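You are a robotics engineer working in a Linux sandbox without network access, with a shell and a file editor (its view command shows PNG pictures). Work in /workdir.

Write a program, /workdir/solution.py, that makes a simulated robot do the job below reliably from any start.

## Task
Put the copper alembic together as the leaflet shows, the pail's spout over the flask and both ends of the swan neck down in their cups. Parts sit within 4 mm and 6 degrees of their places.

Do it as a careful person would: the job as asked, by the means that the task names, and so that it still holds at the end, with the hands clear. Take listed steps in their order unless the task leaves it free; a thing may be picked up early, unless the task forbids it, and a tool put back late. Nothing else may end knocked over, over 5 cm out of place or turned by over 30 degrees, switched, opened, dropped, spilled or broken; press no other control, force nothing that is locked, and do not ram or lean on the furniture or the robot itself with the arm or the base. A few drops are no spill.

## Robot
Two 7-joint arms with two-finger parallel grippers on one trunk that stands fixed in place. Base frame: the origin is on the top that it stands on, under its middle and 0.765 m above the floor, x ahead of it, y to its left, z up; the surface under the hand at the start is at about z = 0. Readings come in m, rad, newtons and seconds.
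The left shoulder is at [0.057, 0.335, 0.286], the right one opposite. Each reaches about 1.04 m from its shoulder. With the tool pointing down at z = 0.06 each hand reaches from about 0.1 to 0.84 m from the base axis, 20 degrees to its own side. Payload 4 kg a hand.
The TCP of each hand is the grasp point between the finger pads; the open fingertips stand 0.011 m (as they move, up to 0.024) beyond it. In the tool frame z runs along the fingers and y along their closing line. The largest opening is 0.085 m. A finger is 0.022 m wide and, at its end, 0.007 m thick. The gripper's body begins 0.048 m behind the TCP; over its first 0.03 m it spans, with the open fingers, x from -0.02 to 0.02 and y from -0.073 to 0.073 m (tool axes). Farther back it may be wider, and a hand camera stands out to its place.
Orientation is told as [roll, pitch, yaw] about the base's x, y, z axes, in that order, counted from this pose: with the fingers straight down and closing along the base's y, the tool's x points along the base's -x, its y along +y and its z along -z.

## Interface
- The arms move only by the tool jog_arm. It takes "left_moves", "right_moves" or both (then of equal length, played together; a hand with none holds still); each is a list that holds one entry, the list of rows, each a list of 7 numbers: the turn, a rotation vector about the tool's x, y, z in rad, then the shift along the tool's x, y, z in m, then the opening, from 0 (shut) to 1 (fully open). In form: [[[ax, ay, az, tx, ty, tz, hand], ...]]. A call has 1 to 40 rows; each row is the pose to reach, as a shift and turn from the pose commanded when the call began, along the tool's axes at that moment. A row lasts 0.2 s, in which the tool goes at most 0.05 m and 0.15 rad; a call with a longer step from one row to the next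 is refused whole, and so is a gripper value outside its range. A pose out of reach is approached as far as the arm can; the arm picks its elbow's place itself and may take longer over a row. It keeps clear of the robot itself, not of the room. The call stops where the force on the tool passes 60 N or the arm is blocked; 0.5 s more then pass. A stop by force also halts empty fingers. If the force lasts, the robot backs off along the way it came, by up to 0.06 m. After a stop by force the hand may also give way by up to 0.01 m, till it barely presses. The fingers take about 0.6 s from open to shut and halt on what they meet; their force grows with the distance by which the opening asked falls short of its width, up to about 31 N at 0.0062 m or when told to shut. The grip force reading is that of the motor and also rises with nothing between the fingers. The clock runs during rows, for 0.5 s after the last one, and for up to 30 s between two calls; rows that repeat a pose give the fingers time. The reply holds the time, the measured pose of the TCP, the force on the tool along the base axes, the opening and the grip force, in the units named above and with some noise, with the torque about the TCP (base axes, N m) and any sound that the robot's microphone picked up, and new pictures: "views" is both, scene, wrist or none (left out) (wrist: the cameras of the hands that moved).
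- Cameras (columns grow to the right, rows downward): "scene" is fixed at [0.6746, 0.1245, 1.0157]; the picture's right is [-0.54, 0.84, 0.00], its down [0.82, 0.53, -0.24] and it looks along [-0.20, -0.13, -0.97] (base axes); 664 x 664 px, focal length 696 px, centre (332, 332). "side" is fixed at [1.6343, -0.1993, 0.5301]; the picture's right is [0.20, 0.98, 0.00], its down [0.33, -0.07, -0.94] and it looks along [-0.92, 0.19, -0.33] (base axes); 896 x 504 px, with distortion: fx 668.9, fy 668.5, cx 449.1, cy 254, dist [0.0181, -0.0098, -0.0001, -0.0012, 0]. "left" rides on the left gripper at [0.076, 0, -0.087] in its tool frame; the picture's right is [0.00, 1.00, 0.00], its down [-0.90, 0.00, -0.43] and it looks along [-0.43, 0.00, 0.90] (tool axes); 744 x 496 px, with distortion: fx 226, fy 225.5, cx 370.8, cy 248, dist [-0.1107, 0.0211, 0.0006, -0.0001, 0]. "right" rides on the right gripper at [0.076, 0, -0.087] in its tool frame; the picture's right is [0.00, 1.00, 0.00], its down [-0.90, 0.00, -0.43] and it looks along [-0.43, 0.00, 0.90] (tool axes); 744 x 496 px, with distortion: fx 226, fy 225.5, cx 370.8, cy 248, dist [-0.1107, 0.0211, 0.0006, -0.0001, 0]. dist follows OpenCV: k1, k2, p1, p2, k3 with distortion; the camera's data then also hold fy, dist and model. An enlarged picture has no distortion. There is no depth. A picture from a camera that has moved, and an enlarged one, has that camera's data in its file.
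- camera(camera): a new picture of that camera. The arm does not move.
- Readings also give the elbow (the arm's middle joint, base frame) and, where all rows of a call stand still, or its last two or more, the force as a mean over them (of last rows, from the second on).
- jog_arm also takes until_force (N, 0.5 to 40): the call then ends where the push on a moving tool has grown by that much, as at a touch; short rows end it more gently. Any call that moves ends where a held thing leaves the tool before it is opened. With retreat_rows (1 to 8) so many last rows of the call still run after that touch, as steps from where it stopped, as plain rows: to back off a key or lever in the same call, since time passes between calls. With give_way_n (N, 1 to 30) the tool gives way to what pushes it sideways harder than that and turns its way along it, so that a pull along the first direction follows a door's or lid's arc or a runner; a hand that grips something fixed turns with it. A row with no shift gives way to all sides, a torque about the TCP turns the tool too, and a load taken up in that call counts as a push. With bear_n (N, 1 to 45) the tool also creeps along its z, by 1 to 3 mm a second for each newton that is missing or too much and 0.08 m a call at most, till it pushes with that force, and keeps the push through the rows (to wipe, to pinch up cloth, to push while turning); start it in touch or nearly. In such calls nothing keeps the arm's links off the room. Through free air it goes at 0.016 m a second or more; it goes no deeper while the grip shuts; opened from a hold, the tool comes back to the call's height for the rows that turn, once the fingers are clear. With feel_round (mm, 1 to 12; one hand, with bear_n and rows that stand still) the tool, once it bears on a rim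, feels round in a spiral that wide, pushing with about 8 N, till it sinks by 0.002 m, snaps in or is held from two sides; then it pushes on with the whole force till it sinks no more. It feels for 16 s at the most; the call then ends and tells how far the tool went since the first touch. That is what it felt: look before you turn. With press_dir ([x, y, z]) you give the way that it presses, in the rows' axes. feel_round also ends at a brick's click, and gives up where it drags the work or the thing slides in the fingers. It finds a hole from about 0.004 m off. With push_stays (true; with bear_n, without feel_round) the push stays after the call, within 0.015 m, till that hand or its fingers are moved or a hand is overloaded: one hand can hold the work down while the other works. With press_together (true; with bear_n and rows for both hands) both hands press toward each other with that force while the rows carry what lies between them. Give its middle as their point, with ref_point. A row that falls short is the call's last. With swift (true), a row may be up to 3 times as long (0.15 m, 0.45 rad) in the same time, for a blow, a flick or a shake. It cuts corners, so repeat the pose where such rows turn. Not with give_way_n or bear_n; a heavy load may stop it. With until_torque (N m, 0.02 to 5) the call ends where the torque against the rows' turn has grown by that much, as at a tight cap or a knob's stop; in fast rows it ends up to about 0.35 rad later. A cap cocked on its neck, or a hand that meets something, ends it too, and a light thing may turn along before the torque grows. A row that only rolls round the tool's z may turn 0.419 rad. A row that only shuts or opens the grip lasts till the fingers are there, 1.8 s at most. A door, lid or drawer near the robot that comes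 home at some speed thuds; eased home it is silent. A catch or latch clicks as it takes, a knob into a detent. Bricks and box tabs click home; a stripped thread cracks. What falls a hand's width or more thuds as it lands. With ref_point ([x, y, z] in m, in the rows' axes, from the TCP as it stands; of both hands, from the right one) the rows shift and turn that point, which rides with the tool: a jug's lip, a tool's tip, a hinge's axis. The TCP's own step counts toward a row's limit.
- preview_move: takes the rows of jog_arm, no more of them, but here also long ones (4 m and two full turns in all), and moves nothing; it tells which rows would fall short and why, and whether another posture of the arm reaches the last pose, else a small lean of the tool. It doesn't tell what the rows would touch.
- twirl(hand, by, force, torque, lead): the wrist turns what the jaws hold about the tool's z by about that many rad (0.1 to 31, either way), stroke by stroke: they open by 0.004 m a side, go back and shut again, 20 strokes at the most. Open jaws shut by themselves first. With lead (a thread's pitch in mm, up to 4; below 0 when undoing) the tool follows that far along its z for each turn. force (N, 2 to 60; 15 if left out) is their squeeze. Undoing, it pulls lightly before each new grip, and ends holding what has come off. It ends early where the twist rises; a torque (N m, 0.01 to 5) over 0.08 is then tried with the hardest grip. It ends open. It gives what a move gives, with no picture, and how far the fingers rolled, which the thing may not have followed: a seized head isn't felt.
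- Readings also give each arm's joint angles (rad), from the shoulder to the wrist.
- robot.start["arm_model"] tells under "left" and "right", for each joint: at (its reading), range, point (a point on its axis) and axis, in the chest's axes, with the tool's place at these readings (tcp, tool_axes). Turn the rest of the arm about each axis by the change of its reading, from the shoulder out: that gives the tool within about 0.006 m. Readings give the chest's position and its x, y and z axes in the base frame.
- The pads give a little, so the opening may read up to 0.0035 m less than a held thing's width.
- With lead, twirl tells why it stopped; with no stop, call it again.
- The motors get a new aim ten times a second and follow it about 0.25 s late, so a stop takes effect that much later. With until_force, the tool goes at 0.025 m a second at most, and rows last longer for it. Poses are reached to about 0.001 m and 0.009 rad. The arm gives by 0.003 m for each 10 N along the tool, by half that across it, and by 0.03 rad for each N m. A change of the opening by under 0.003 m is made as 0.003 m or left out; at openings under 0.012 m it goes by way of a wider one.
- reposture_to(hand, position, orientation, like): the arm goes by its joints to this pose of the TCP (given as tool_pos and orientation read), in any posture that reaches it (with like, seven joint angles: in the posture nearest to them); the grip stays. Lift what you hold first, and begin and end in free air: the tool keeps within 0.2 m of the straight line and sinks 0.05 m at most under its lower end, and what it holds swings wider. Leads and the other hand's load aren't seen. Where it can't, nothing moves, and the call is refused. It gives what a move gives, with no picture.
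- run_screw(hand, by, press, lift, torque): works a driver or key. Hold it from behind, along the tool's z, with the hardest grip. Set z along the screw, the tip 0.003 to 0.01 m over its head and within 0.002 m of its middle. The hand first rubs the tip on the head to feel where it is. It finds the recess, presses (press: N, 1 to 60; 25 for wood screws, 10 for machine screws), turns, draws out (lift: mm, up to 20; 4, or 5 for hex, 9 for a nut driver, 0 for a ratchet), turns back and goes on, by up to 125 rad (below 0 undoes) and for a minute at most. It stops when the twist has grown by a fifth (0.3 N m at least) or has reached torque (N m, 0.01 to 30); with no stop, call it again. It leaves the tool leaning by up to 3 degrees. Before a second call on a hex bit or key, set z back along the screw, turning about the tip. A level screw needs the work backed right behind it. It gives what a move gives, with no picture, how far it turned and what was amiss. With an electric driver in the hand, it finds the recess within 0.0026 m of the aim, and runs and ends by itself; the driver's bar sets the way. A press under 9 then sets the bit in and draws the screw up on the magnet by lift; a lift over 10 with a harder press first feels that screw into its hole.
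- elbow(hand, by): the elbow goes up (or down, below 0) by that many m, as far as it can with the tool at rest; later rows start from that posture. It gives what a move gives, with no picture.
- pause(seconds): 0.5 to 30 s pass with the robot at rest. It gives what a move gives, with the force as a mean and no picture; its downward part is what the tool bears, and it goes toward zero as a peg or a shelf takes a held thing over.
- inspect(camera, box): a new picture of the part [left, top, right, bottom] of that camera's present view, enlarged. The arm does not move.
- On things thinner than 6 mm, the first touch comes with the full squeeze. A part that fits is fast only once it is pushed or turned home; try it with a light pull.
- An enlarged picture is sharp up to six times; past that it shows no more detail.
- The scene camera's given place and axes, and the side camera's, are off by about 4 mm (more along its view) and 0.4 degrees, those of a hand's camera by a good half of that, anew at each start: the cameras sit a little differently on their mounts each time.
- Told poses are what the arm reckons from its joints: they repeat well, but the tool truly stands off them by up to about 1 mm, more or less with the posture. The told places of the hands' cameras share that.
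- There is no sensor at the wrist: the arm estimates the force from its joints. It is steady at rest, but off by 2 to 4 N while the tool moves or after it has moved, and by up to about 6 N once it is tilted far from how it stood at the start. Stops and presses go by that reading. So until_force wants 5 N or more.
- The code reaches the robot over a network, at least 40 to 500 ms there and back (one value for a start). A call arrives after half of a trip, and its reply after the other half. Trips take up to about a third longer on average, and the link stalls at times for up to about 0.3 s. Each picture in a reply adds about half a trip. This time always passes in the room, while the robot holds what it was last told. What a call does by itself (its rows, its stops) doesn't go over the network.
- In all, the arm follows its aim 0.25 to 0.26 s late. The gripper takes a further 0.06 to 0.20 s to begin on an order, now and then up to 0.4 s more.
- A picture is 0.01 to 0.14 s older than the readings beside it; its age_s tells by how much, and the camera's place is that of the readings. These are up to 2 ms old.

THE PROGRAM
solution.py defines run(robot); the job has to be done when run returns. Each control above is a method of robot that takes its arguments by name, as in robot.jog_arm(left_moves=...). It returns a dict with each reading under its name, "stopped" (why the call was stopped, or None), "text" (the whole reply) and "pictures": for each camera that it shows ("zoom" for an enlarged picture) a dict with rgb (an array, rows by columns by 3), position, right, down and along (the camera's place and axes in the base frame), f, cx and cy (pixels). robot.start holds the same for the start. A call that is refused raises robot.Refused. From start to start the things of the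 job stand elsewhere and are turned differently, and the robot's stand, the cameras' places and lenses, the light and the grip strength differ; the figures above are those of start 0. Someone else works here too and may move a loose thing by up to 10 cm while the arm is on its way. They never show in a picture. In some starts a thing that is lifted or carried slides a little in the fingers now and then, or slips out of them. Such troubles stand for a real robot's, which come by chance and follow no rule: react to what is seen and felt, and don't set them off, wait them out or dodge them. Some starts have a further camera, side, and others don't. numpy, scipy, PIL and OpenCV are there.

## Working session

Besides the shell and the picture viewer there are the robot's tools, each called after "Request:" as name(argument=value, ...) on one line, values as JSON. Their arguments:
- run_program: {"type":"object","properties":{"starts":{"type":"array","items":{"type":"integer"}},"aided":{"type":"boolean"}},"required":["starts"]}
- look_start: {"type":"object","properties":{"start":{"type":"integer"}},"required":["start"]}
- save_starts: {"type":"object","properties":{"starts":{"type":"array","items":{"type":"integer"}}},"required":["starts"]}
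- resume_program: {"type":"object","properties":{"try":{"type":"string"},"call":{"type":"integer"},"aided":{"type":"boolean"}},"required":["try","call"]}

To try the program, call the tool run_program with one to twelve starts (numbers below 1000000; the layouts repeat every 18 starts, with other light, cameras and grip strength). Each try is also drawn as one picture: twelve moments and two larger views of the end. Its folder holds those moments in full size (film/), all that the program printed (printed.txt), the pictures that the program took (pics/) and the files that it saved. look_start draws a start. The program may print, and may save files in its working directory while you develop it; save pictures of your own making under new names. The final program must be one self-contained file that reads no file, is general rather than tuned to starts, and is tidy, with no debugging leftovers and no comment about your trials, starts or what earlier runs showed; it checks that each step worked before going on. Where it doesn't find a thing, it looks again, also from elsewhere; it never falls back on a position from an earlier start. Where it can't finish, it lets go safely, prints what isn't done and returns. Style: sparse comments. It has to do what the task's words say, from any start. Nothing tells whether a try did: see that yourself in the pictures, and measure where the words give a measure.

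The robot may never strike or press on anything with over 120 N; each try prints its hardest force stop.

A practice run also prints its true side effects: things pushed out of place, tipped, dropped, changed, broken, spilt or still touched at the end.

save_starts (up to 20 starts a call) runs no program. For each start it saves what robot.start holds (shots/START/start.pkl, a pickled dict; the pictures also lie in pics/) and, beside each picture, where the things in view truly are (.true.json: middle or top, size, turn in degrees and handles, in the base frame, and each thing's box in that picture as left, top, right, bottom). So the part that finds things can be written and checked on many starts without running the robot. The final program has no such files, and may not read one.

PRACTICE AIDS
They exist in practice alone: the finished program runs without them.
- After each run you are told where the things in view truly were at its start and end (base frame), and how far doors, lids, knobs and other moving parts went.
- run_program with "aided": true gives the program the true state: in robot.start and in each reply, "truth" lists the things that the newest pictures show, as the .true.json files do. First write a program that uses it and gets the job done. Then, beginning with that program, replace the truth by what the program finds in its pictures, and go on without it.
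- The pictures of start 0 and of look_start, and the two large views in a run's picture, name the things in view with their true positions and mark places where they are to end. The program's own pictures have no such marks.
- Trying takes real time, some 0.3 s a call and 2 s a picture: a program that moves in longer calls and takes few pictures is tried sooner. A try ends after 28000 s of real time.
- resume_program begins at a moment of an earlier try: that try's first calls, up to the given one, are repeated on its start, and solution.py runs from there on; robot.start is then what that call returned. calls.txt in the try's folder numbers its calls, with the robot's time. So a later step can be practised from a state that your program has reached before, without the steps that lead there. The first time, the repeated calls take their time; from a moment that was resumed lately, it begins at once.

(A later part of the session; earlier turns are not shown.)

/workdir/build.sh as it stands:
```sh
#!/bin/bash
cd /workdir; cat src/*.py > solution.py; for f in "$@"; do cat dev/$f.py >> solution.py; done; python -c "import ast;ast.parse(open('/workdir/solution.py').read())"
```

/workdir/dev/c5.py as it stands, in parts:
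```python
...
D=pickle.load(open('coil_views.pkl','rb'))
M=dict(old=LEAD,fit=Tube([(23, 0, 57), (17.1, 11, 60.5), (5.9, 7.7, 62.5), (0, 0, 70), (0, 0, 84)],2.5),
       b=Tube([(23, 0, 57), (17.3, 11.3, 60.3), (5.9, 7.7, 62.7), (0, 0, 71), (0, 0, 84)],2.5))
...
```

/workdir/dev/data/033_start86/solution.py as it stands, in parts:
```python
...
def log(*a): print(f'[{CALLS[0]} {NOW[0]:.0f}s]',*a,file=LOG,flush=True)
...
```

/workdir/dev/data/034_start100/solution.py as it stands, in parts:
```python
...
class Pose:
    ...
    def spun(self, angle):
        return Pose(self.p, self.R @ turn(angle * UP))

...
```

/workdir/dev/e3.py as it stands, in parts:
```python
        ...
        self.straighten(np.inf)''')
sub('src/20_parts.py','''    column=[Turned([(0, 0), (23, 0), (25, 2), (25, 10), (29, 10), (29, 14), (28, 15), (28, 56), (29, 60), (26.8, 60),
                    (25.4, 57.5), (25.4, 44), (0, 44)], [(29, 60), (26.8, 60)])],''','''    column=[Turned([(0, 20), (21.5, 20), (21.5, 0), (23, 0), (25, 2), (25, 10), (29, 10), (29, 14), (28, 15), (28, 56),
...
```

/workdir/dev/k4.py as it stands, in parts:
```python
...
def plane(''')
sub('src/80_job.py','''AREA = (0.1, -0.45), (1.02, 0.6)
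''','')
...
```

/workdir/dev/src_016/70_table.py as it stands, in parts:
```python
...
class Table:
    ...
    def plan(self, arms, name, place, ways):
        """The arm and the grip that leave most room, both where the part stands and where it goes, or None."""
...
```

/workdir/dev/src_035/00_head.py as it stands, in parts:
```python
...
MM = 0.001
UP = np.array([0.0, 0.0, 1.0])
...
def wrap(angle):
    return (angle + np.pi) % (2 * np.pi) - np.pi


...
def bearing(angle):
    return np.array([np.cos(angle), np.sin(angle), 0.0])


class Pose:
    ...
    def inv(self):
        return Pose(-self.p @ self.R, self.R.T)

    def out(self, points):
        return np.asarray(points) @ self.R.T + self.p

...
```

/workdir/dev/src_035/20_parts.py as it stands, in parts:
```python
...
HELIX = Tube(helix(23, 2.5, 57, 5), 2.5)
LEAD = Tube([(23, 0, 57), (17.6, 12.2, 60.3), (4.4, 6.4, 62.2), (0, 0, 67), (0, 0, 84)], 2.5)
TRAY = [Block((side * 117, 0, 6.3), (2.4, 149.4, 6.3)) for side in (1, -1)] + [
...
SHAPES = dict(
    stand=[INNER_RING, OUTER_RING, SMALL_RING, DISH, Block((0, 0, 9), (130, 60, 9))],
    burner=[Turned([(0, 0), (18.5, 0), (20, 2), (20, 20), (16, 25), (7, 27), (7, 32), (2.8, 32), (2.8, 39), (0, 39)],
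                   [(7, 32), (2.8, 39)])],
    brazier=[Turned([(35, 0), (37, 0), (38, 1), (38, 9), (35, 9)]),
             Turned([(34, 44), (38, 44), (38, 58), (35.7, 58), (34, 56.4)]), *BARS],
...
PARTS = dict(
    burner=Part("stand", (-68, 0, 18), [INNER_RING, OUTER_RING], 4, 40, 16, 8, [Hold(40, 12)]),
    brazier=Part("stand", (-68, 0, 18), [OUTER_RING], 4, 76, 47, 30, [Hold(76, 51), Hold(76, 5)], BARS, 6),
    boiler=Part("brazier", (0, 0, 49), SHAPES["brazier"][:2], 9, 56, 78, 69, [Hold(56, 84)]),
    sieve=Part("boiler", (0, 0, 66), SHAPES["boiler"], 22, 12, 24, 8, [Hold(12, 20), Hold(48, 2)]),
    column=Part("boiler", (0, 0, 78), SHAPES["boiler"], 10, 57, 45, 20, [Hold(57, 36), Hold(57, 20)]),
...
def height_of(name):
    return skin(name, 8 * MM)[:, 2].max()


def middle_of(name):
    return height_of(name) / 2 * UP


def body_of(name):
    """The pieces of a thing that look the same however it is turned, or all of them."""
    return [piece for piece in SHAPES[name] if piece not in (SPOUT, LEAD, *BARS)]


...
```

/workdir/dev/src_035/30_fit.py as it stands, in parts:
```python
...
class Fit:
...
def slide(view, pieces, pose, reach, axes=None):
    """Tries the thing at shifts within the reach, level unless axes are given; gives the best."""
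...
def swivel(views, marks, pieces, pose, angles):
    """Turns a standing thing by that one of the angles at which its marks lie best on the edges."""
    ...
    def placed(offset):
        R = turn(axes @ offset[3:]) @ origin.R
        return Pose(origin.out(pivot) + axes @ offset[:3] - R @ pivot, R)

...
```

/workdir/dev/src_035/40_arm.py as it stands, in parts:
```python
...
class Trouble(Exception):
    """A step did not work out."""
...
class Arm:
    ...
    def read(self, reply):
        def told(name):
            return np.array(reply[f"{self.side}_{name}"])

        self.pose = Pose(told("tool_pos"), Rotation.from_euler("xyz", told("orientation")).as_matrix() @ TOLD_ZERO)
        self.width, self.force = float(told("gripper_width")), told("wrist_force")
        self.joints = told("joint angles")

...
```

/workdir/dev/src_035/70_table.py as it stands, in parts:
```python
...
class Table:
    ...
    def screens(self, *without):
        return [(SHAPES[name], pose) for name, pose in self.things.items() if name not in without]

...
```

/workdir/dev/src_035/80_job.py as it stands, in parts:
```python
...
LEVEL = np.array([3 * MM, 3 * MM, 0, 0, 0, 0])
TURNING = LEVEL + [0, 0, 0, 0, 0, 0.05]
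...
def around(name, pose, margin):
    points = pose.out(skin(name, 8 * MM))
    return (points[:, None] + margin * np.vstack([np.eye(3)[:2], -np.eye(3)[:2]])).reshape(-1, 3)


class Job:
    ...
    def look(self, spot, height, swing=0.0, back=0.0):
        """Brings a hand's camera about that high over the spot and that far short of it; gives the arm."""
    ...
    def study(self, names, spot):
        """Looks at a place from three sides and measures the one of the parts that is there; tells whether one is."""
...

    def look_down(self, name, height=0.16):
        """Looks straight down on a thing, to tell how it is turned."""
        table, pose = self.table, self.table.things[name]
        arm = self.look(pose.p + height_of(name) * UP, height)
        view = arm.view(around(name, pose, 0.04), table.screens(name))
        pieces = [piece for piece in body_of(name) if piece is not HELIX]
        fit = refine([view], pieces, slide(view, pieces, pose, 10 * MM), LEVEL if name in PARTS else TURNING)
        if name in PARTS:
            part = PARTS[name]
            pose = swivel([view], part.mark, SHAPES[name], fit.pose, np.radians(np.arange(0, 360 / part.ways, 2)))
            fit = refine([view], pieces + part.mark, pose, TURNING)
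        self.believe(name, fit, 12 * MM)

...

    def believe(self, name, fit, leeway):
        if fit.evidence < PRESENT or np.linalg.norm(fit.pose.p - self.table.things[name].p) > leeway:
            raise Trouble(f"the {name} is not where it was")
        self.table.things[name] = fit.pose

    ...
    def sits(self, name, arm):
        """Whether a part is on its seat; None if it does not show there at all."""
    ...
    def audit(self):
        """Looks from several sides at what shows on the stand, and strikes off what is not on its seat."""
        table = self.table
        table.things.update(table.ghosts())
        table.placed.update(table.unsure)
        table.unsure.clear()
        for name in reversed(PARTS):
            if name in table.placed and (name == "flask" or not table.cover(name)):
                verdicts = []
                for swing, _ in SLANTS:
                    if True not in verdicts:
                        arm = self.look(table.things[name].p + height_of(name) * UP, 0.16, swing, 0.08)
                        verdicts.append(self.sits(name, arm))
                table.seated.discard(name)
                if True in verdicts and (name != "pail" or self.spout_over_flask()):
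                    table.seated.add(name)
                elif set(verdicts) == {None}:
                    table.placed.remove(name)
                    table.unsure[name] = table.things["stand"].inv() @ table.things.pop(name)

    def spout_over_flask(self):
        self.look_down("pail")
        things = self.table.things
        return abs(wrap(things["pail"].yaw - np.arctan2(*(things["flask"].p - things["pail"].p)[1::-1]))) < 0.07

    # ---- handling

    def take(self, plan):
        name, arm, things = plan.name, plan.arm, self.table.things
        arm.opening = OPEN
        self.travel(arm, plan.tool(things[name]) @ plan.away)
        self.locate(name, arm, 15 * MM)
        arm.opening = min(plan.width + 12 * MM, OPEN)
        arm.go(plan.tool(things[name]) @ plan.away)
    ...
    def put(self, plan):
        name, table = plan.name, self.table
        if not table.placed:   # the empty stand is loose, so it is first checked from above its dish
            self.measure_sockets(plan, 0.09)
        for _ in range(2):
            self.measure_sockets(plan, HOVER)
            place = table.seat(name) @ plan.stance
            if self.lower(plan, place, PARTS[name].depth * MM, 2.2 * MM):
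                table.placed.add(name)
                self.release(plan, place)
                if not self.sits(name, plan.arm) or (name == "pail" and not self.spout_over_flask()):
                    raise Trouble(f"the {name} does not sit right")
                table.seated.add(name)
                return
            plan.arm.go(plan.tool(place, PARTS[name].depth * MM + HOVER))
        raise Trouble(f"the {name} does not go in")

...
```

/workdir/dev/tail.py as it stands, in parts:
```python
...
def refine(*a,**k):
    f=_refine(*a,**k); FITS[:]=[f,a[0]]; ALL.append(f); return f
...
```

```bash
cd /workdir && grep -n "def seat" -A16 src/70_table.py && grep -n "def cover" -A10 src/70_table.py && python - <<'E'
import re
def sub(path,a,b):
    s=open(path).read(); assert s.count(a)==1,(path,a,s.count(a)); open(path,'w').write(s.replace(a,b))
sub('src/20_parts.py','[(23, 0, 57), (17.6, 12.2, 60.3), (4.4, 6.4, 62.2), (0, 0, 67), (0, 0, 84)]','[(23, 0, 57), (17.1, 11, 60.5), (5.9, 7.7, 62.5), (0, 0, 70), (0, 0, 84)]')
J='src/80_job.py'
s=open(J).read()
a=s.index('    def look_down('); b=s.index('    def believe(')
s=s[:a]+'''    def look_down(self, name, height=0.16, aside=(0, 0, 0)):
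        """Looks down on a thing, or past it, to tell how it is turned."""
        table, pose = self.table, self.table.things[name]
        arm = self.look(pose.out(aside) + height_of(name) * UP, height)
        view = arm.view(around(name, pose, 0.04), table.screens(name))
        pieces = [piece for piece in body_of(name) if piece is not HELIX]
        fit = refine([view], pieces, slide(view, pieces, pose, 10 * MM), LEVEL if name in PARTS else TURNING)
        if name in PARTS:
            part = PARTS[name]
            pose = swivel([view], part.mark, SHAPES[name], fit.pose, np.radians(np.arange(0, 360 / part.ways, 2)))
            fit = refine([view], pieces + part.mark, pose, TURNING)
        self.believe(name, fit, 12 * MM)

    def find_turn(self, name):
        self.look_down(name)
        if name == "coil":   # from straight above, its cup hides most of the lead
            self.look_down(name, aside=0.07 * bearing(0.6))
        return self.table.things[name].yaw

    def examine(self, name, closely):
        """Takes the looks that a part needs before its grip is chosen."""
        things = self.table.things
        if (closely or things[name].lean > 0.01) and not self.study([name], things[name].out(middle_of(name))):
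            raise Trouble(f"the {name} is not where it was")
        if PARTS[name].mark and name != "neck" and things[name].lean < 0.1:
            self.find_turn(name)

'''+s[b:]
a=s.index('                table.seated.discard(name)\n                if True in verdicts'); b=s.index('    # ---- handling')
s=s[:a]+'''                settled = name == "coil" and name in table.seated
                right = True in verdicts and (settled or self.turned_right(name))
                table.seated.discard(name)
                if right:
                    table.seated.add(name)
                elif set(verdicts) == {None}:
                    table.placed.remove(name)
                    table.unsure[name] = table.things["stand"].inv() @ table.things.pop(name)

    def turned_right(self, name):
        """Whether the pail's spout is over the flask, or the coil is in line with the pail."""
        if name not in ("pail", "coil"):
            return True
        yaw, things = self.find_turn(name), self.table.things
        line = things["flask"].p - things["pail"].p if name == "pail" else things["pail"].R[:, 0]
        return abs(wrap(yaw - np.arctan2(line[1], line[0]))) < 0.07

'''+s[b:]
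open(J,'w').write(s)
sub(J,'if not self.sits(name, plan.arm) or (name == "pail" and not self.spout_over_flask()):','if not (self.sits(name, plan.arm) and self.turned_right(name)):')
E
grep -n "spout_over_flask" dev/*.py src/*.py; sed -n 80,140p dev/tail.py | cut -c1-260
```

```text
132:    def seat(self, name):
133-        """Where the part belongs, given where the things under it were last seen."""
134-        part = PARTS[name]
135-        seat = Pose(self.things[part.base].p).spun(self.things["stand"].yaw) @ Pose(np.array(part.seat) * MM)
136-        if name == "neck":
137-            first, second = self.things["helmet"].p, self.things["coil"].p
138-            seat = Pose([*(first + second)[:2] / 2, seat.p[2]]).spun(np.arctan2(*(second - first)[1::-1]))
139-        return seat
140-
141-    def leads(self, name, relief):
142-        if name in FURNITURE or name == "neck":
143-            stances = [Pose(12 * MM * UP * (name == "neck")).spun(angle) for angle in np.radians(range(0, 360, 2))]
144-        else:
145-            stances = [Pose(), Pose(8 * MM * UP)]
146-        leads = []
147-        for score, pose in relief.candidates(body_of(name), stances, 50):
148-            if len(stances) == 2:
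124:    def cover(self, name):
125-        """The topmost of the parts that have been placed over this one's seat, or None."""
126-        for other in list(PARTS)[:list(PARTS).index(name):-1]:
127-            if other in self.placed:
128-                points = self.things[other].out(skin(other, 8 * MM)) - self.seat(name).p
129-                if np.hypot(*points.T[:2]).min() < 0.012:
130-                    return self.cover(other) or other
131-
132-    def seat(self, name):
133-        """Where the part belongs, given where the things under it were last seen."""
134-        part = PARTS[name]
def d_seat(j,r,a,t):
    f=FITS[0]; log('  sits',a[0],r,fs(f),'off',(f.pose.p-j.table.seat(a[0]).p)*1e3,'lean %.1f'%np.degrees(f.pose.lean),vs(a[0],f.pose),TRUTH.get(NAMES[a[0]],{}).get('foot_top_z'))
def d_str(arm,r,a,b):
    if b is None: return arm.joints.copy()
    if np.abs(b-arm.joints).max()>0.05: log('  straighten',arm.side,np.round(b,2).tolist(),'->',np.round(arm.joints,2).tolist())
d_str.pre=1
LEADS=[]
_leads=Table.leads
def leads(self,*a):
    r=_leads(self,*a); LEADS.extend(r); return r
Table.leads=leads
def d_search(tb,r,a,t):
    out=[]
    for n in a[0]:
        L=sorted([l for l in LEADS if l.name==n and 'merit' in l.__dict__],key=lambda l:-l.merit)
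        mine=[l for l in L if tb.things.get(n) is l.pose]; tp=true_pose(n)
        l=(mine or L or [None])[0]
        if l is None: out.append(n+' NOLEAD'); continue
        e=0 if tp is None else np.linalg.norm(l.pose.p-tp.p)*1e3
        out.append(f'{n[:4]} {l.merit*100:.0f}'+('' if mine else ' MISS')+(f' E{e:.0f}' if e>3 else ''))
    LEADS.clear()
    if out: log('SEARCH',a[2],'|'.join(out),'cpu %.0f'%t)
nop=lambda *a:None
hook(Table,'advance',d_plan); hook(Table,'search',d_search); hook(Table,'detour',lambda j,r,a,t:(log('DETOUR'),d_plan(j,r,a,t)))
hook(Job,'believe',d_bel); hook(Job,'in_hand',d_hand); hook(Job,'sits',d_seat,lambda j,n,*a:'sits '+n)
hook(Job,'take',nop,lambda j,p:'take '+p.name); hook(Job,'put',nop,lambda j,p:'put '+p.name)
hook(Job,'look_down',nop,lambda j,n,*a:'examine '+n); hook(Job,'find_parts',nop,lambda j,*a:'survey'); hook(Job,'find_furniture',nop,lambda j,*a:'furniture'); hook(Job,'audit',nop,lambda j:'audit')
hook(Job,'free_hands',nop,lambda j:'free'); hook(Job,'mount',nop); hook(Job,'look',lambda j,r,a,t:t>1 and log('  look cpu %.1f'%t))
def d_fit(tb,f,a,t):
    n=a[0]; T=TRUTH.get(NAMES[n]); m=f.pose.out(middle_of(n)+[0.0153*(n=='pail'),0,0])
    log('STUDY',n,'e%.2f'%f.evidence,'at',np.round(m*1e3),'lean %.0f'%np.degrees(f.pose.lean),'guess off %.0f'%(np.linalg.norm((a[1]-m)[:2])*1e3),*(['| truth err',np.round((m-T['centre'])*1e3),'tilt',T['tilt']] if T else []),'cpu %.0f'%t)
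    RECS[-1]['spot']=a[1]
hook(Table,'fit',d_fit); hook(Job,'study',nop,lambda j,n,*a:'study '+n[0]); hook(Job,'set_down',nop,lambda j,p:'down '+p.name)
_jog=Arm.jog
def jog(arm,poses,**k):
    r=_jog(arm,poses,**k)
    if not r and not k: log('   jog short',arm.side,apart(arm.pose,poses[-1])*[1e3,57.3],'joints',np.round(arm.joints,2).tolist(),'goal',np.round(poses[-1].p*1e3),'rows',len(poses))
    return r
Arm.jog=jog
def d_rel(j,r,a,b):
    if b is None: JUST[0]=NAMES[a[0].name]; return 1
d_rel.pre=1
hook(Job,'release',d_rel)
hook(Arm,'calibrate',lambda arm,f,a,t:log('calib',arm.side,fs(FITS[0]),FITS[0].pose.p*1e3,turn_of(FITS[0].pose.R)*1e3),lambda arm:'calib')
hook(Arm,'straighten',d_str)
_go=Arm.go
def go(arm,*goals,**k):
    lag=(arm.pose.p-arm.aim.p)*1e3; r=_go(arm,*goals,**k)
    if 'until_force' in k: log('  guarded',r,'err',(arm.pose.p-goals[-1].p)*1e3,'F',arm.force,'lag',lag)
    return r
Arm.go=go
_run=run
def run(robot):
    init=Job.__init__
    def new(self,r): init(self,r); JOB[0]=self
    Job.__init__=new; t=_time.time()
    try: _run(Spy(robot))
    except Exception: log(traceback.format_exc()[-900:]); print('EXC',traceback.format_exc()[-300:])
    log('END real %.0f'%(_time.time()-t),JOB[0].table.seated,{k:round(v) for k,v in SPENT.items()},'cpu %.0f'%_time.process_time())
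    pickle.dump(RECS,open('recs.pkl','wb'))
```

```bash
cd /workdir && python - <<'E'
J='src/80_job.py'
s=open(J).read()
s=s.replace('else things["pail"].R[:, 0]','else things["stand"].R[:, 0]').replace("or the coil is in line with the pail.","or the coil is in line with the stand.")
open(J,'w').write(s)
E
cat > dev/twist.py <<'E'

_take2=Job.take; TWISTED=set()
def take2(self,plan):
    _take2(self,plan)
    if plan.name in ('coil','pail') and plan.name not in TWISTED and not plan.spot:
        TWISTED.add(plan.name)
        k=int(abs(self.table.things['stand'].p[0])*1e6)
        a=[7,-8,14,-20,150,-90][k%6] if plan.name=='coil' else [0,8,0,-9][k%4]
        plan.held=plan.held.spun(np.radians(a)); log('TWIST',plan.name,a)
Job.take=take2
E
./build.sh tail twist && wc -l solution.py
```

```text
1944 solution.py
```

Request:
run_program(starts=[112,116,117,118,119,120], aided=true)

```text
start 112: the program ran to its end; ended at 1319 s after 582 calls; force stops 0; side effects: none; picture: runs/036_start112/film.png
truly, at the start (base frame, m): alembic stand middle [0.526, -0.036, 0.049], turned 137.0 degrees; spirit burner middle [0.902, -0.115, 0.028], turned 134.0 degrees; onion helmet middle [0.678, -0.163, 0.042], turned 134.0 degrees; iron brazier ring middle [0.823, -0.039, 0.037], turned 134.0 degrees; lavender column middle [0.739, -0.251, 0.038], turned 134.0 degrees; copper boiler middle [0.821, -0.179, 0.052], turned 134.0 degrees; swan neck middle [0.349, 0.132, 0.075], turned 137.0 degrees; brass sieve middle [0.705, 0.037, 0.015], turned -88.0 degrees; cooling coil middle [0.378, 0.331, 0.061], turned -59.0 degrees; cooling pail middle [0.495, 0.212, 0.046], turned -141.0 degrees; blue glass flask middle [0.33, 0.246, 0.036], turned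 29.0 degrees; flower bunch middle [0.641, -0.456, 0.254], turned 45.0 degrees; flower jug middle [0.668, -0.458, 0.101], turned -5.0 degrees; alembic part tray middle [0.413, 0.244, 0.043], turned 137.0 degrees; teapot lid middle [0.746, -0.796, 0.146], turned 45.0 degrees; teapot middle [0.751, -0.791, 0.074], turned 41.0 degrees
truly, at the end (base frame, m): alembic stand middle [0.526, -0.036, 0.049], turned 137.0 degrees; spirit burner middle [0.576, -0.082, 0.038], turned -165.0 degrees; onion helmet middle [0.577, -0.082, 0.229], turned 135.0 degrees; iron brazier ring middle [0.576, -0.082, 0.047], turned -163.0 degrees; lavender column middle [0.577, -0.082, 0.175], turned 140.0 degrees; copper boiler middle [0.577, -0.082, 0.111], turned 151.0 degrees; swan neck middle [0.349, 0.132, 0.075], turned 137.0 degrees; brass sieve middle [0.576, -0.082, 0.148], turned -87.0 degrees; cooling coil middle [0.493, -0.006, 0.147], turned 123.0 degrees; cooling pail middle [0.481, 0.005, 0.13], turned 137.0 degrees; blue glass flask middle [0.451, 0.034, 0.046], turned 31.0 degrees; alembic leaflet middle [0.337, -0.22, 0.133], turned 130.0 degrees; alembic part tray middle [0.413, 0.244, 0.043], turned 137.0 degrees; flower bunch middle [0.641, -0.456, 0.254], turned 45.0 degrees
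truly, parts that move: giftbox right front ear turns from 90 (shut) to 0 (open) degrees: 0 at the start, 0 to 0 on the way, 0 at the end; giftbox right back ear turns from 90 (shut) to 0 (open) degrees: 0 at the start, 0 to 0 on the way, 0 at the end; giftbox right inner wall turns from 90 (shut) to 0 (open) degrees: 0 at the start, 0 to 0 on the way, 0 at the end; giftbox right wall top turns from 90 (shut) to 0 (open) degrees: 0 at the start, 0 to 0 on the way, 0 at the end
Setback: the pail does not sit right.
Setback: the coil does not sit right.
Setback: the coil is not where it was.
Setback: the coil is not where it was.
Setback: the coil is not where it was.
Setback: the coil is not where it was.
Not in place: coil, neck.

start 116: the program ran to its end; ended at 1258 s after 580 calls; force stops 0; side effects: none; picture: runs/036_start116/film.png
truly, at the start (base frame, m): alembic stand middle [0.503, -0.052, 0.049], turned 131.0 degrees; spirit burner middle [0.649, -0.023, 0.02], turned 142.0 degrees; onion helmet middle [0.687, -0.161, 0.042], turned 134.0 degrees; iron brazier ring middle [0.831, -0.036, 0.037], turned 134.0 degrees; lavender column middle [0.748, -0.248, 0.038], turned 134.0 degrees; copper boiler middle [0.83, -0.176, 0.052], turned 134.0 degrees; swan neck middle [0.336, 0.139, 0.075], turned 134.0 degrees; brass sieve middle [0.748, -0.078, 0.023], turned 55.0 degrees; cooling coil middle [0.466, 0.216, 0.061], turned 137.0 degrees; cooling pail middle [0.405, 0.359, 0.046], turned 178.0 degrees; blue glass flask middle [0.317, 0.256, 0.036], turned -29.0 degrees; alembic leaflet middle [0.306, -0.209, 0.133], turned 125.0 degrees; flower bunch middle [0.641, -0.456, 0.254], turned 45.0 degrees; alembic part tray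 middle [0.405, 0.248, 0.043], turned 134.0 degrees; flower jug middle [0.668, -0.458, 0.101], turned -5.0 degrees; alembic part tray middle [0.804, -0.145, 0.007], turned 134.0 degrees
truly, at the end (base frame, m): alembic stand middle [0.503, -0.052, 0.049], turned 131.0 degrees; spirit burner middle [0.548, -0.103, 0.038], turned 138.0 degrees; onion helmet middle [0.547, -0.103, 0.229], turned 130.0 degrees; iron brazier ring middle [0.547, -0.103, 0.047], turned 132.0 degrees; lavender column middle [0.546, -0.103, 0.175], turned 130.0 degrees; copper boiler middle [0.546, -0.104, 0.111], turned 145.0 degrees; swan neck middle [0.336, 0.139, 0.075], turned 134.0 degrees; brass sieve middle [0.546, -0.103, 0.148], turned 48.0 degrees; cooling coil middle [0.476, -0.018, 0.147], turned 123.0 degrees; cooling pail middle [0.464, -0.006, 0.13], turned 131.0 degrees; blue glass flask middle [0.436, 0.025, 0.046], turned 27.0 degrees; alembic leaflet middle [0.306, -0.209, 0.133], turned 125.0 degrees; alembic part tray middle [0.405, 0.248, 0.043], turned 134.0 degrees; flower bunch middle [0.641, -0.456, 0.254], turned 45.0 degrees
truly, parts that move: giftbox right back ear turns from 90 (shut) to 0 (open) degrees: 0 at the start, 0 to 0 on the way, 0 at the end; giftbox right wall top turns from 90 (shut) to 0 (open) degrees: 0 at the start, 0 to 0 on the way, 0 at the end; giftbox right inner wall turns from 90 (shut) to 0 (open) degrees: 0 at the start, 0 to 0 on the way, 0 at the end; giftbox right front ear turns from 90 (shut) to 0 (open) degrees: 0 at the start, 0 to 0 on the way, 0 at the end; giftbox right outer wall turns from 90 (shut) to 0 (open) degrees: 0 at the start, 0 to 0 on the way, 0 at the end
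Setback: the pail does not sit right.
Setback: the coil does not sit right.
Setback: the coil is not where it was.
Setback: the coil is not where it was.
Setback: the coil is not where it was.
Setback: the coil is not where it was.
Not in place: coil, neck.

start 117: the program ran to its end; ended at 1131 s after 447 calls; force stops 0; side effects: none; picture: runs/036_start117/film.png
truly, at the start (base frame, m): alembic stand middle [0.44, -0.04, 0.049], turned 135.0 degrees; spirit burner middle [0.597, 0.011, 0.02], turned 145.0 degrees; onion helmet middle [0.608, -0.163, 0.042], turned 134.0 degrees; iron brazier ring middle [0.752, -0.039, 0.037], turned 134.0 degrees; lavender column middle [0.685, 0.046, 0.03], turned 78.0 degrees; copper boiler middle [0.729, -0.21, 0.052], turned 122.0 degrees; swan neck middle [0.274, 0.141, 0.075], turned 134.0 degrees; brass sieve middle [0.68, -0.094, 0.023], turned 134.0 degrees; cooling coil middle [0.363, 0.164, 0.061], turned 134.0 degrees; cooling pail middle [0.476, 0.288, 0.046], turned 8.0 degrees; blue glass flask middle [0.309, 0.281, 0.036], turned 11.0 degrees; flower bunch middle [0.57, -0.456, 0.254], turned 45.0 degrees; flower jug middle [0.598, -0.458, 0.101], turned -5.0 degrees; teapot lid middle [0.675, -0.796, 0.146], turned 45.0 degrees; alembic part tray middle [0.344, 0.249, 0.043], turned 134.0 degrees; teapot middle [0.68, -0.791, 0.074], turned 41.0 degrees
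truly, at the end (base frame, m): alembic stand middle [0.44, -0.04, 0.049], turned 135.0 degrees; spirit burner middle [0.488, -0.088, 0.038], turned 145.0 degrees; onion helmet middle [0.489, -0.088, 0.229], turned 136.0 degrees; iron brazier ring middle [0.488, -0.088, 0.047], turned 136.0 degrees; lavender column middle [0.489, -0.088, 0.175], turned 78.0 degrees; copper boiler middle [0.488, -0.087, 0.111], turned 152.0 degrees; swan neck middle [0.274, 0.141, 0.075], turned 134.0 degrees; brass sieve middle [0.488, -0.087, 0.148], turned 134.0 degrees; cooling coil middle [0.408, -0.01, 0.147], turned 155.0 degrees; cooling pail middle [0.397, 0.002, 0.13], turned 135.0 degrees; blue glass flask middle [0.368, 0.032, 0.046], turned 71.0 degrees; alembic leaflet middle [0.264, -0.227, 0.133], turned 123.0 degrees; flower bunch middle [0.57, -0.456, 0.254], turned 45.0 degrees; alembic part tray middle [0.344, 0.249, 0.043], turned 134.0 degrees
Setback: the coil does not sit right.
Setback: the coil is not where it was.
Setback: the coil is not where it was.
Setback: the coil is not where it was.
Setback: the coil is not where it was.
Not in place: coil, neck.

start 118: the program ran to its end; ended at 1076 s after 492 calls; force stops 0; side effects: none; picture: runs/036_start118/film.png
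truly, at the start (base frame, m): alembic stand middle [0.511, -0.04, 0.049], turned 135.0 degrees; spirit burner middle [0.675, 0.02, 0.02], turned -97.0 degrees; onion helmet middle [0.679, -0.151, 0.042], turned 134.0 degrees; iron brazier ring middle [0.822, -0.026, 0.037], turned 134.0 degrees; lavender column middle [0.74, -0.238, 0.038], turned 134.0 degrees; copper boiler middle [0.821, -0.166, 0.052], turned 134.0 degrees; swan neck middle [0.345, 0.141, 0.075], turned 134.0 degrees; brass sieve middle [0.873, -0.094, 0.023], turned -38.0 degrees; cooling coil middle [0.329, 0.286, 0.061], turned -68.0 degrees; cooling pail middle [0.444, 0.345, 0.046], turned -96.0 degrees; blue glass flask middle [0.397, 0.158, 0.036], turned -2.0 degrees; alembic leaflet middle [0.344, -0.194, 0.133], turned 138.0 degrees; alembic part tray middle [0.414, 0.249, 0.043], turned 134.0 degrees; flower bunch middle [0.641, -0.456, 0.254], turned 45.0 degrees; flower jug middle [0.668, -0.458, 0.101], turned -5.0 degrees
truly, at the end (base frame, m): alembic stand middle [0.511, -0.04, 0.049], turned 135.0 degrees; spirit burner middle [0.559, -0.087, 0.038], turned -98.0 degrees; onion helmet middle [0.56, -0.087, 0.229], turned 134.0 degrees; iron brazier ring middle [0.559, -0.087, 0.047], turned -165.0 degrees; lavender column middle [0.559, -0.087, 0.175], turned 105.0 degrees; copper boiler middle [0.559, -0.087, 0.111], turned 149.0 degrees; swan neck middle [0.345, 0.141, 0.075], turned 134.0 degrees; brass sieve middle [0.558, -0.087, 0.148], turned 95.0 degrees; cooling coil middle [0.479, -0.007, 0.147], turned -13.0 degrees; cooling pail middle [0.469, 0.004, 0.13], turned 132.0 degrees; blue glass flask middle [0.439, 0.033, 0.046], turned 58.0 degrees; alembic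 leaflet middle [0.344, -0.194, 0.133], turned 138.0 degrees; alembic part tray middle [0.414, 0.249, 0.043], turned 134.0 degrees; flower bunch middle [0.641, -0.456, 0.254], turned 45.0 degrees
Setback: the coil does not sit right.
Setback: the coil is not where it was.
Setback: the coil is not where it was.
Setback: the coil is not where it was.
Setback: the coil is not where it was.
Not in place: coil, neck.

start 119: the program ran to its end; ended at 1497 s after 627 calls; force stops 0; side effects: none; picture: runs/036_start119/film.png
truly, at the start (base frame, m): alembic stand middle [0.472, 0.052, 0.049], turned 135.0 degrees; spirit burner middle [0.703, 0.141, 0.02], turned -158.0 degrees; onion helmet middle [0.652, -0.051, 0.042], turned 134.0 degrees; iron brazier ring middle [0.868, 0.015, 0.037], turned 153.0 degrees; lavender column middle [0.713, -0.138, 0.038], turned 134.0 degrees; copper boiler middle [0.795, -0.065, 0.052], turned 134.0 degrees; swan neck middle [0.31, 0.247, 0.075], turned 134.0 degrees; brass sieve middle [0.638, 0.069, 0.015], turned 102.0 degrees; cooling coil middle [0.369, 0.274, 0.061], turned 87.0 degrees; cooling pail middle [0.428, 0.394, 0.046], turned 75.0 degrees; blue glass flask middle [0.27, 0.382, 0.036], turned -98.0 degrees; alembic leaflet middle [0.323, -0.094, 0.133], turned 141.0 degrees; alembic part tray middle [0.379, 0.355, 0.043], turned 134.0 degrees; flower bunch middle [0.606, -0.35, 0.254], turned 45.0 degrees
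truly, at the end (base frame, m): alembic stand middle [0.472, 0.052, 0.049], turned 135.0 degrees; spirit burner middle [0.521, 0.004, 0.038], turned -161.0 degrees; onion helmet middle [0.521, 0.004, 0.229], turned 134.0 degrees; iron brazier ring middle [0.521, 0.005, 0.047], turned 75.0 degrees; lavender column middle [0.521, 0.005, 0.175], turned 149.0 degrees; copper boiler middle [0.521, 0.004, 0.111], turned -166.0 degrees; swan neck middle [0.31, 0.247, 0.075], turned 134.0 degrees; brass sieve middle [0.521, 0.005, 0.148], turned 103.0 degrees; cooling coil middle [0.441, 0.083, 0.147], turned 128.0 degrees; cooling pail middle [0.43, 0.094, 0.13], turned 136.0 degrees; blue glass flask middle [0.4, 0.123, 0.046], turned -38.0 degrees; flower bunch middle [0.606, -0.35, 0.254], turned 45.0 degrees; alembic leaflet middle [0.323, -0.094, 0.133], turned 141.0 degrees; alembic part tray middle [0.379, 0.355, 0.043], turned 134.0 degrees
Setback: the stand is not where it was.
Setback: the pail does not sit right.
Setback: the coil does not sit right.
Setback: the coil is not where it was.
Setback: the coil is not where it was.
Setback: the coil is not where it was.
Setback: the coil is not where it was.
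Not in place: coil, neck.

start 120: the program ran to its end; ended at 1306 s after 567 calls; force stops 0; side effects: none; picture: runs/036_start120/film.png
truly, at the start (base frame, m): alembic stand middle [0.473, 0.058, 0.049], turned 133.0 degrees; spirit burner middle [0.84, 0.019, 0.028], turned -102.0 degrees; onion helmet middle [0.648, -0.061, 0.042], turned 134.0 degrees; iron brazier ring middle [0.674, 0.14, 0.029], turned -69.0 degrees; lavender column middle [0.708, -0.149, 0.038], turned 134.0 degrees; copper boiler middle [0.79, -0.077, 0.052], turned 134.0 degrees; swan neck middle [0.31, 0.247, 0.075], turned 134.0 degrees; brass sieve middle [0.753, 0.06, 0.023], turned -2.0 degrees; cooling coil middle [0.458, 0.333, 0.061], turned -51.0 degrees; cooling pail middle [0.406, 0.475, 0.046], turned 138.0 degrees; blue glass flask middle [0.342, 0.305, 0.036], turned 96.0 degrees; alembic leaflet middle [0.291, -0.113, 0.133], turned 125.0 degrees; alembic part tray middle [0.379, 0.355, 0.043], turned 134.0 degrees; flower bunch middle [0.606, -0.35, 0.254], turned 45.0 degrees
truly, at the end (base frame, m): alembic stand middle [0.473, 0.058, 0.049], turned 133.0 degrees; spirit burner middle [0.52, 0.009, 0.038], turned -29.0 degrees; onion helmet middle [0.52, 0.009, 0.229], turned 147.0 degrees; iron brazier ring middle [0.52, 0.009, 0.047], turned -48.0 degrees; lavender column middle [0.52, 0.009, 0.175], turned 177.0 degrees; copper boiler middle [0.519, 0.009, 0.111], turned 160.0 degrees; swan neck middle [0.482, 0.049, 0.251], turned 133.0 degrees; brass sieve middle [0.519, 0.009, 0.148], turned -4.0 degrees; cooling coil middle [0.444, 0.09, 0.147], turned 132.0 degrees; cooling pail middle [0.432, 0.102, 0.13], turned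 134.0 degrees; blue glass flask middle [0.402, 0.133, 0.046], turned 34.0 degrees; flower bunch middle [0.606, -0.35, 0.254], turned 45.0 degrees; alembic leaflet middle [0.291, -0.113, 0.133], turned 125.0 degrees; alembic part tray middle [0.379, 0.355, 0.043], turned 134.0 degrees
Setback: the pail does not sit right.
Setback: the left arm did not arrive (stopped in row 15 (left hand): the held thing left the tool; the commanded pose is now the measured one).
The alembic is put together.
```

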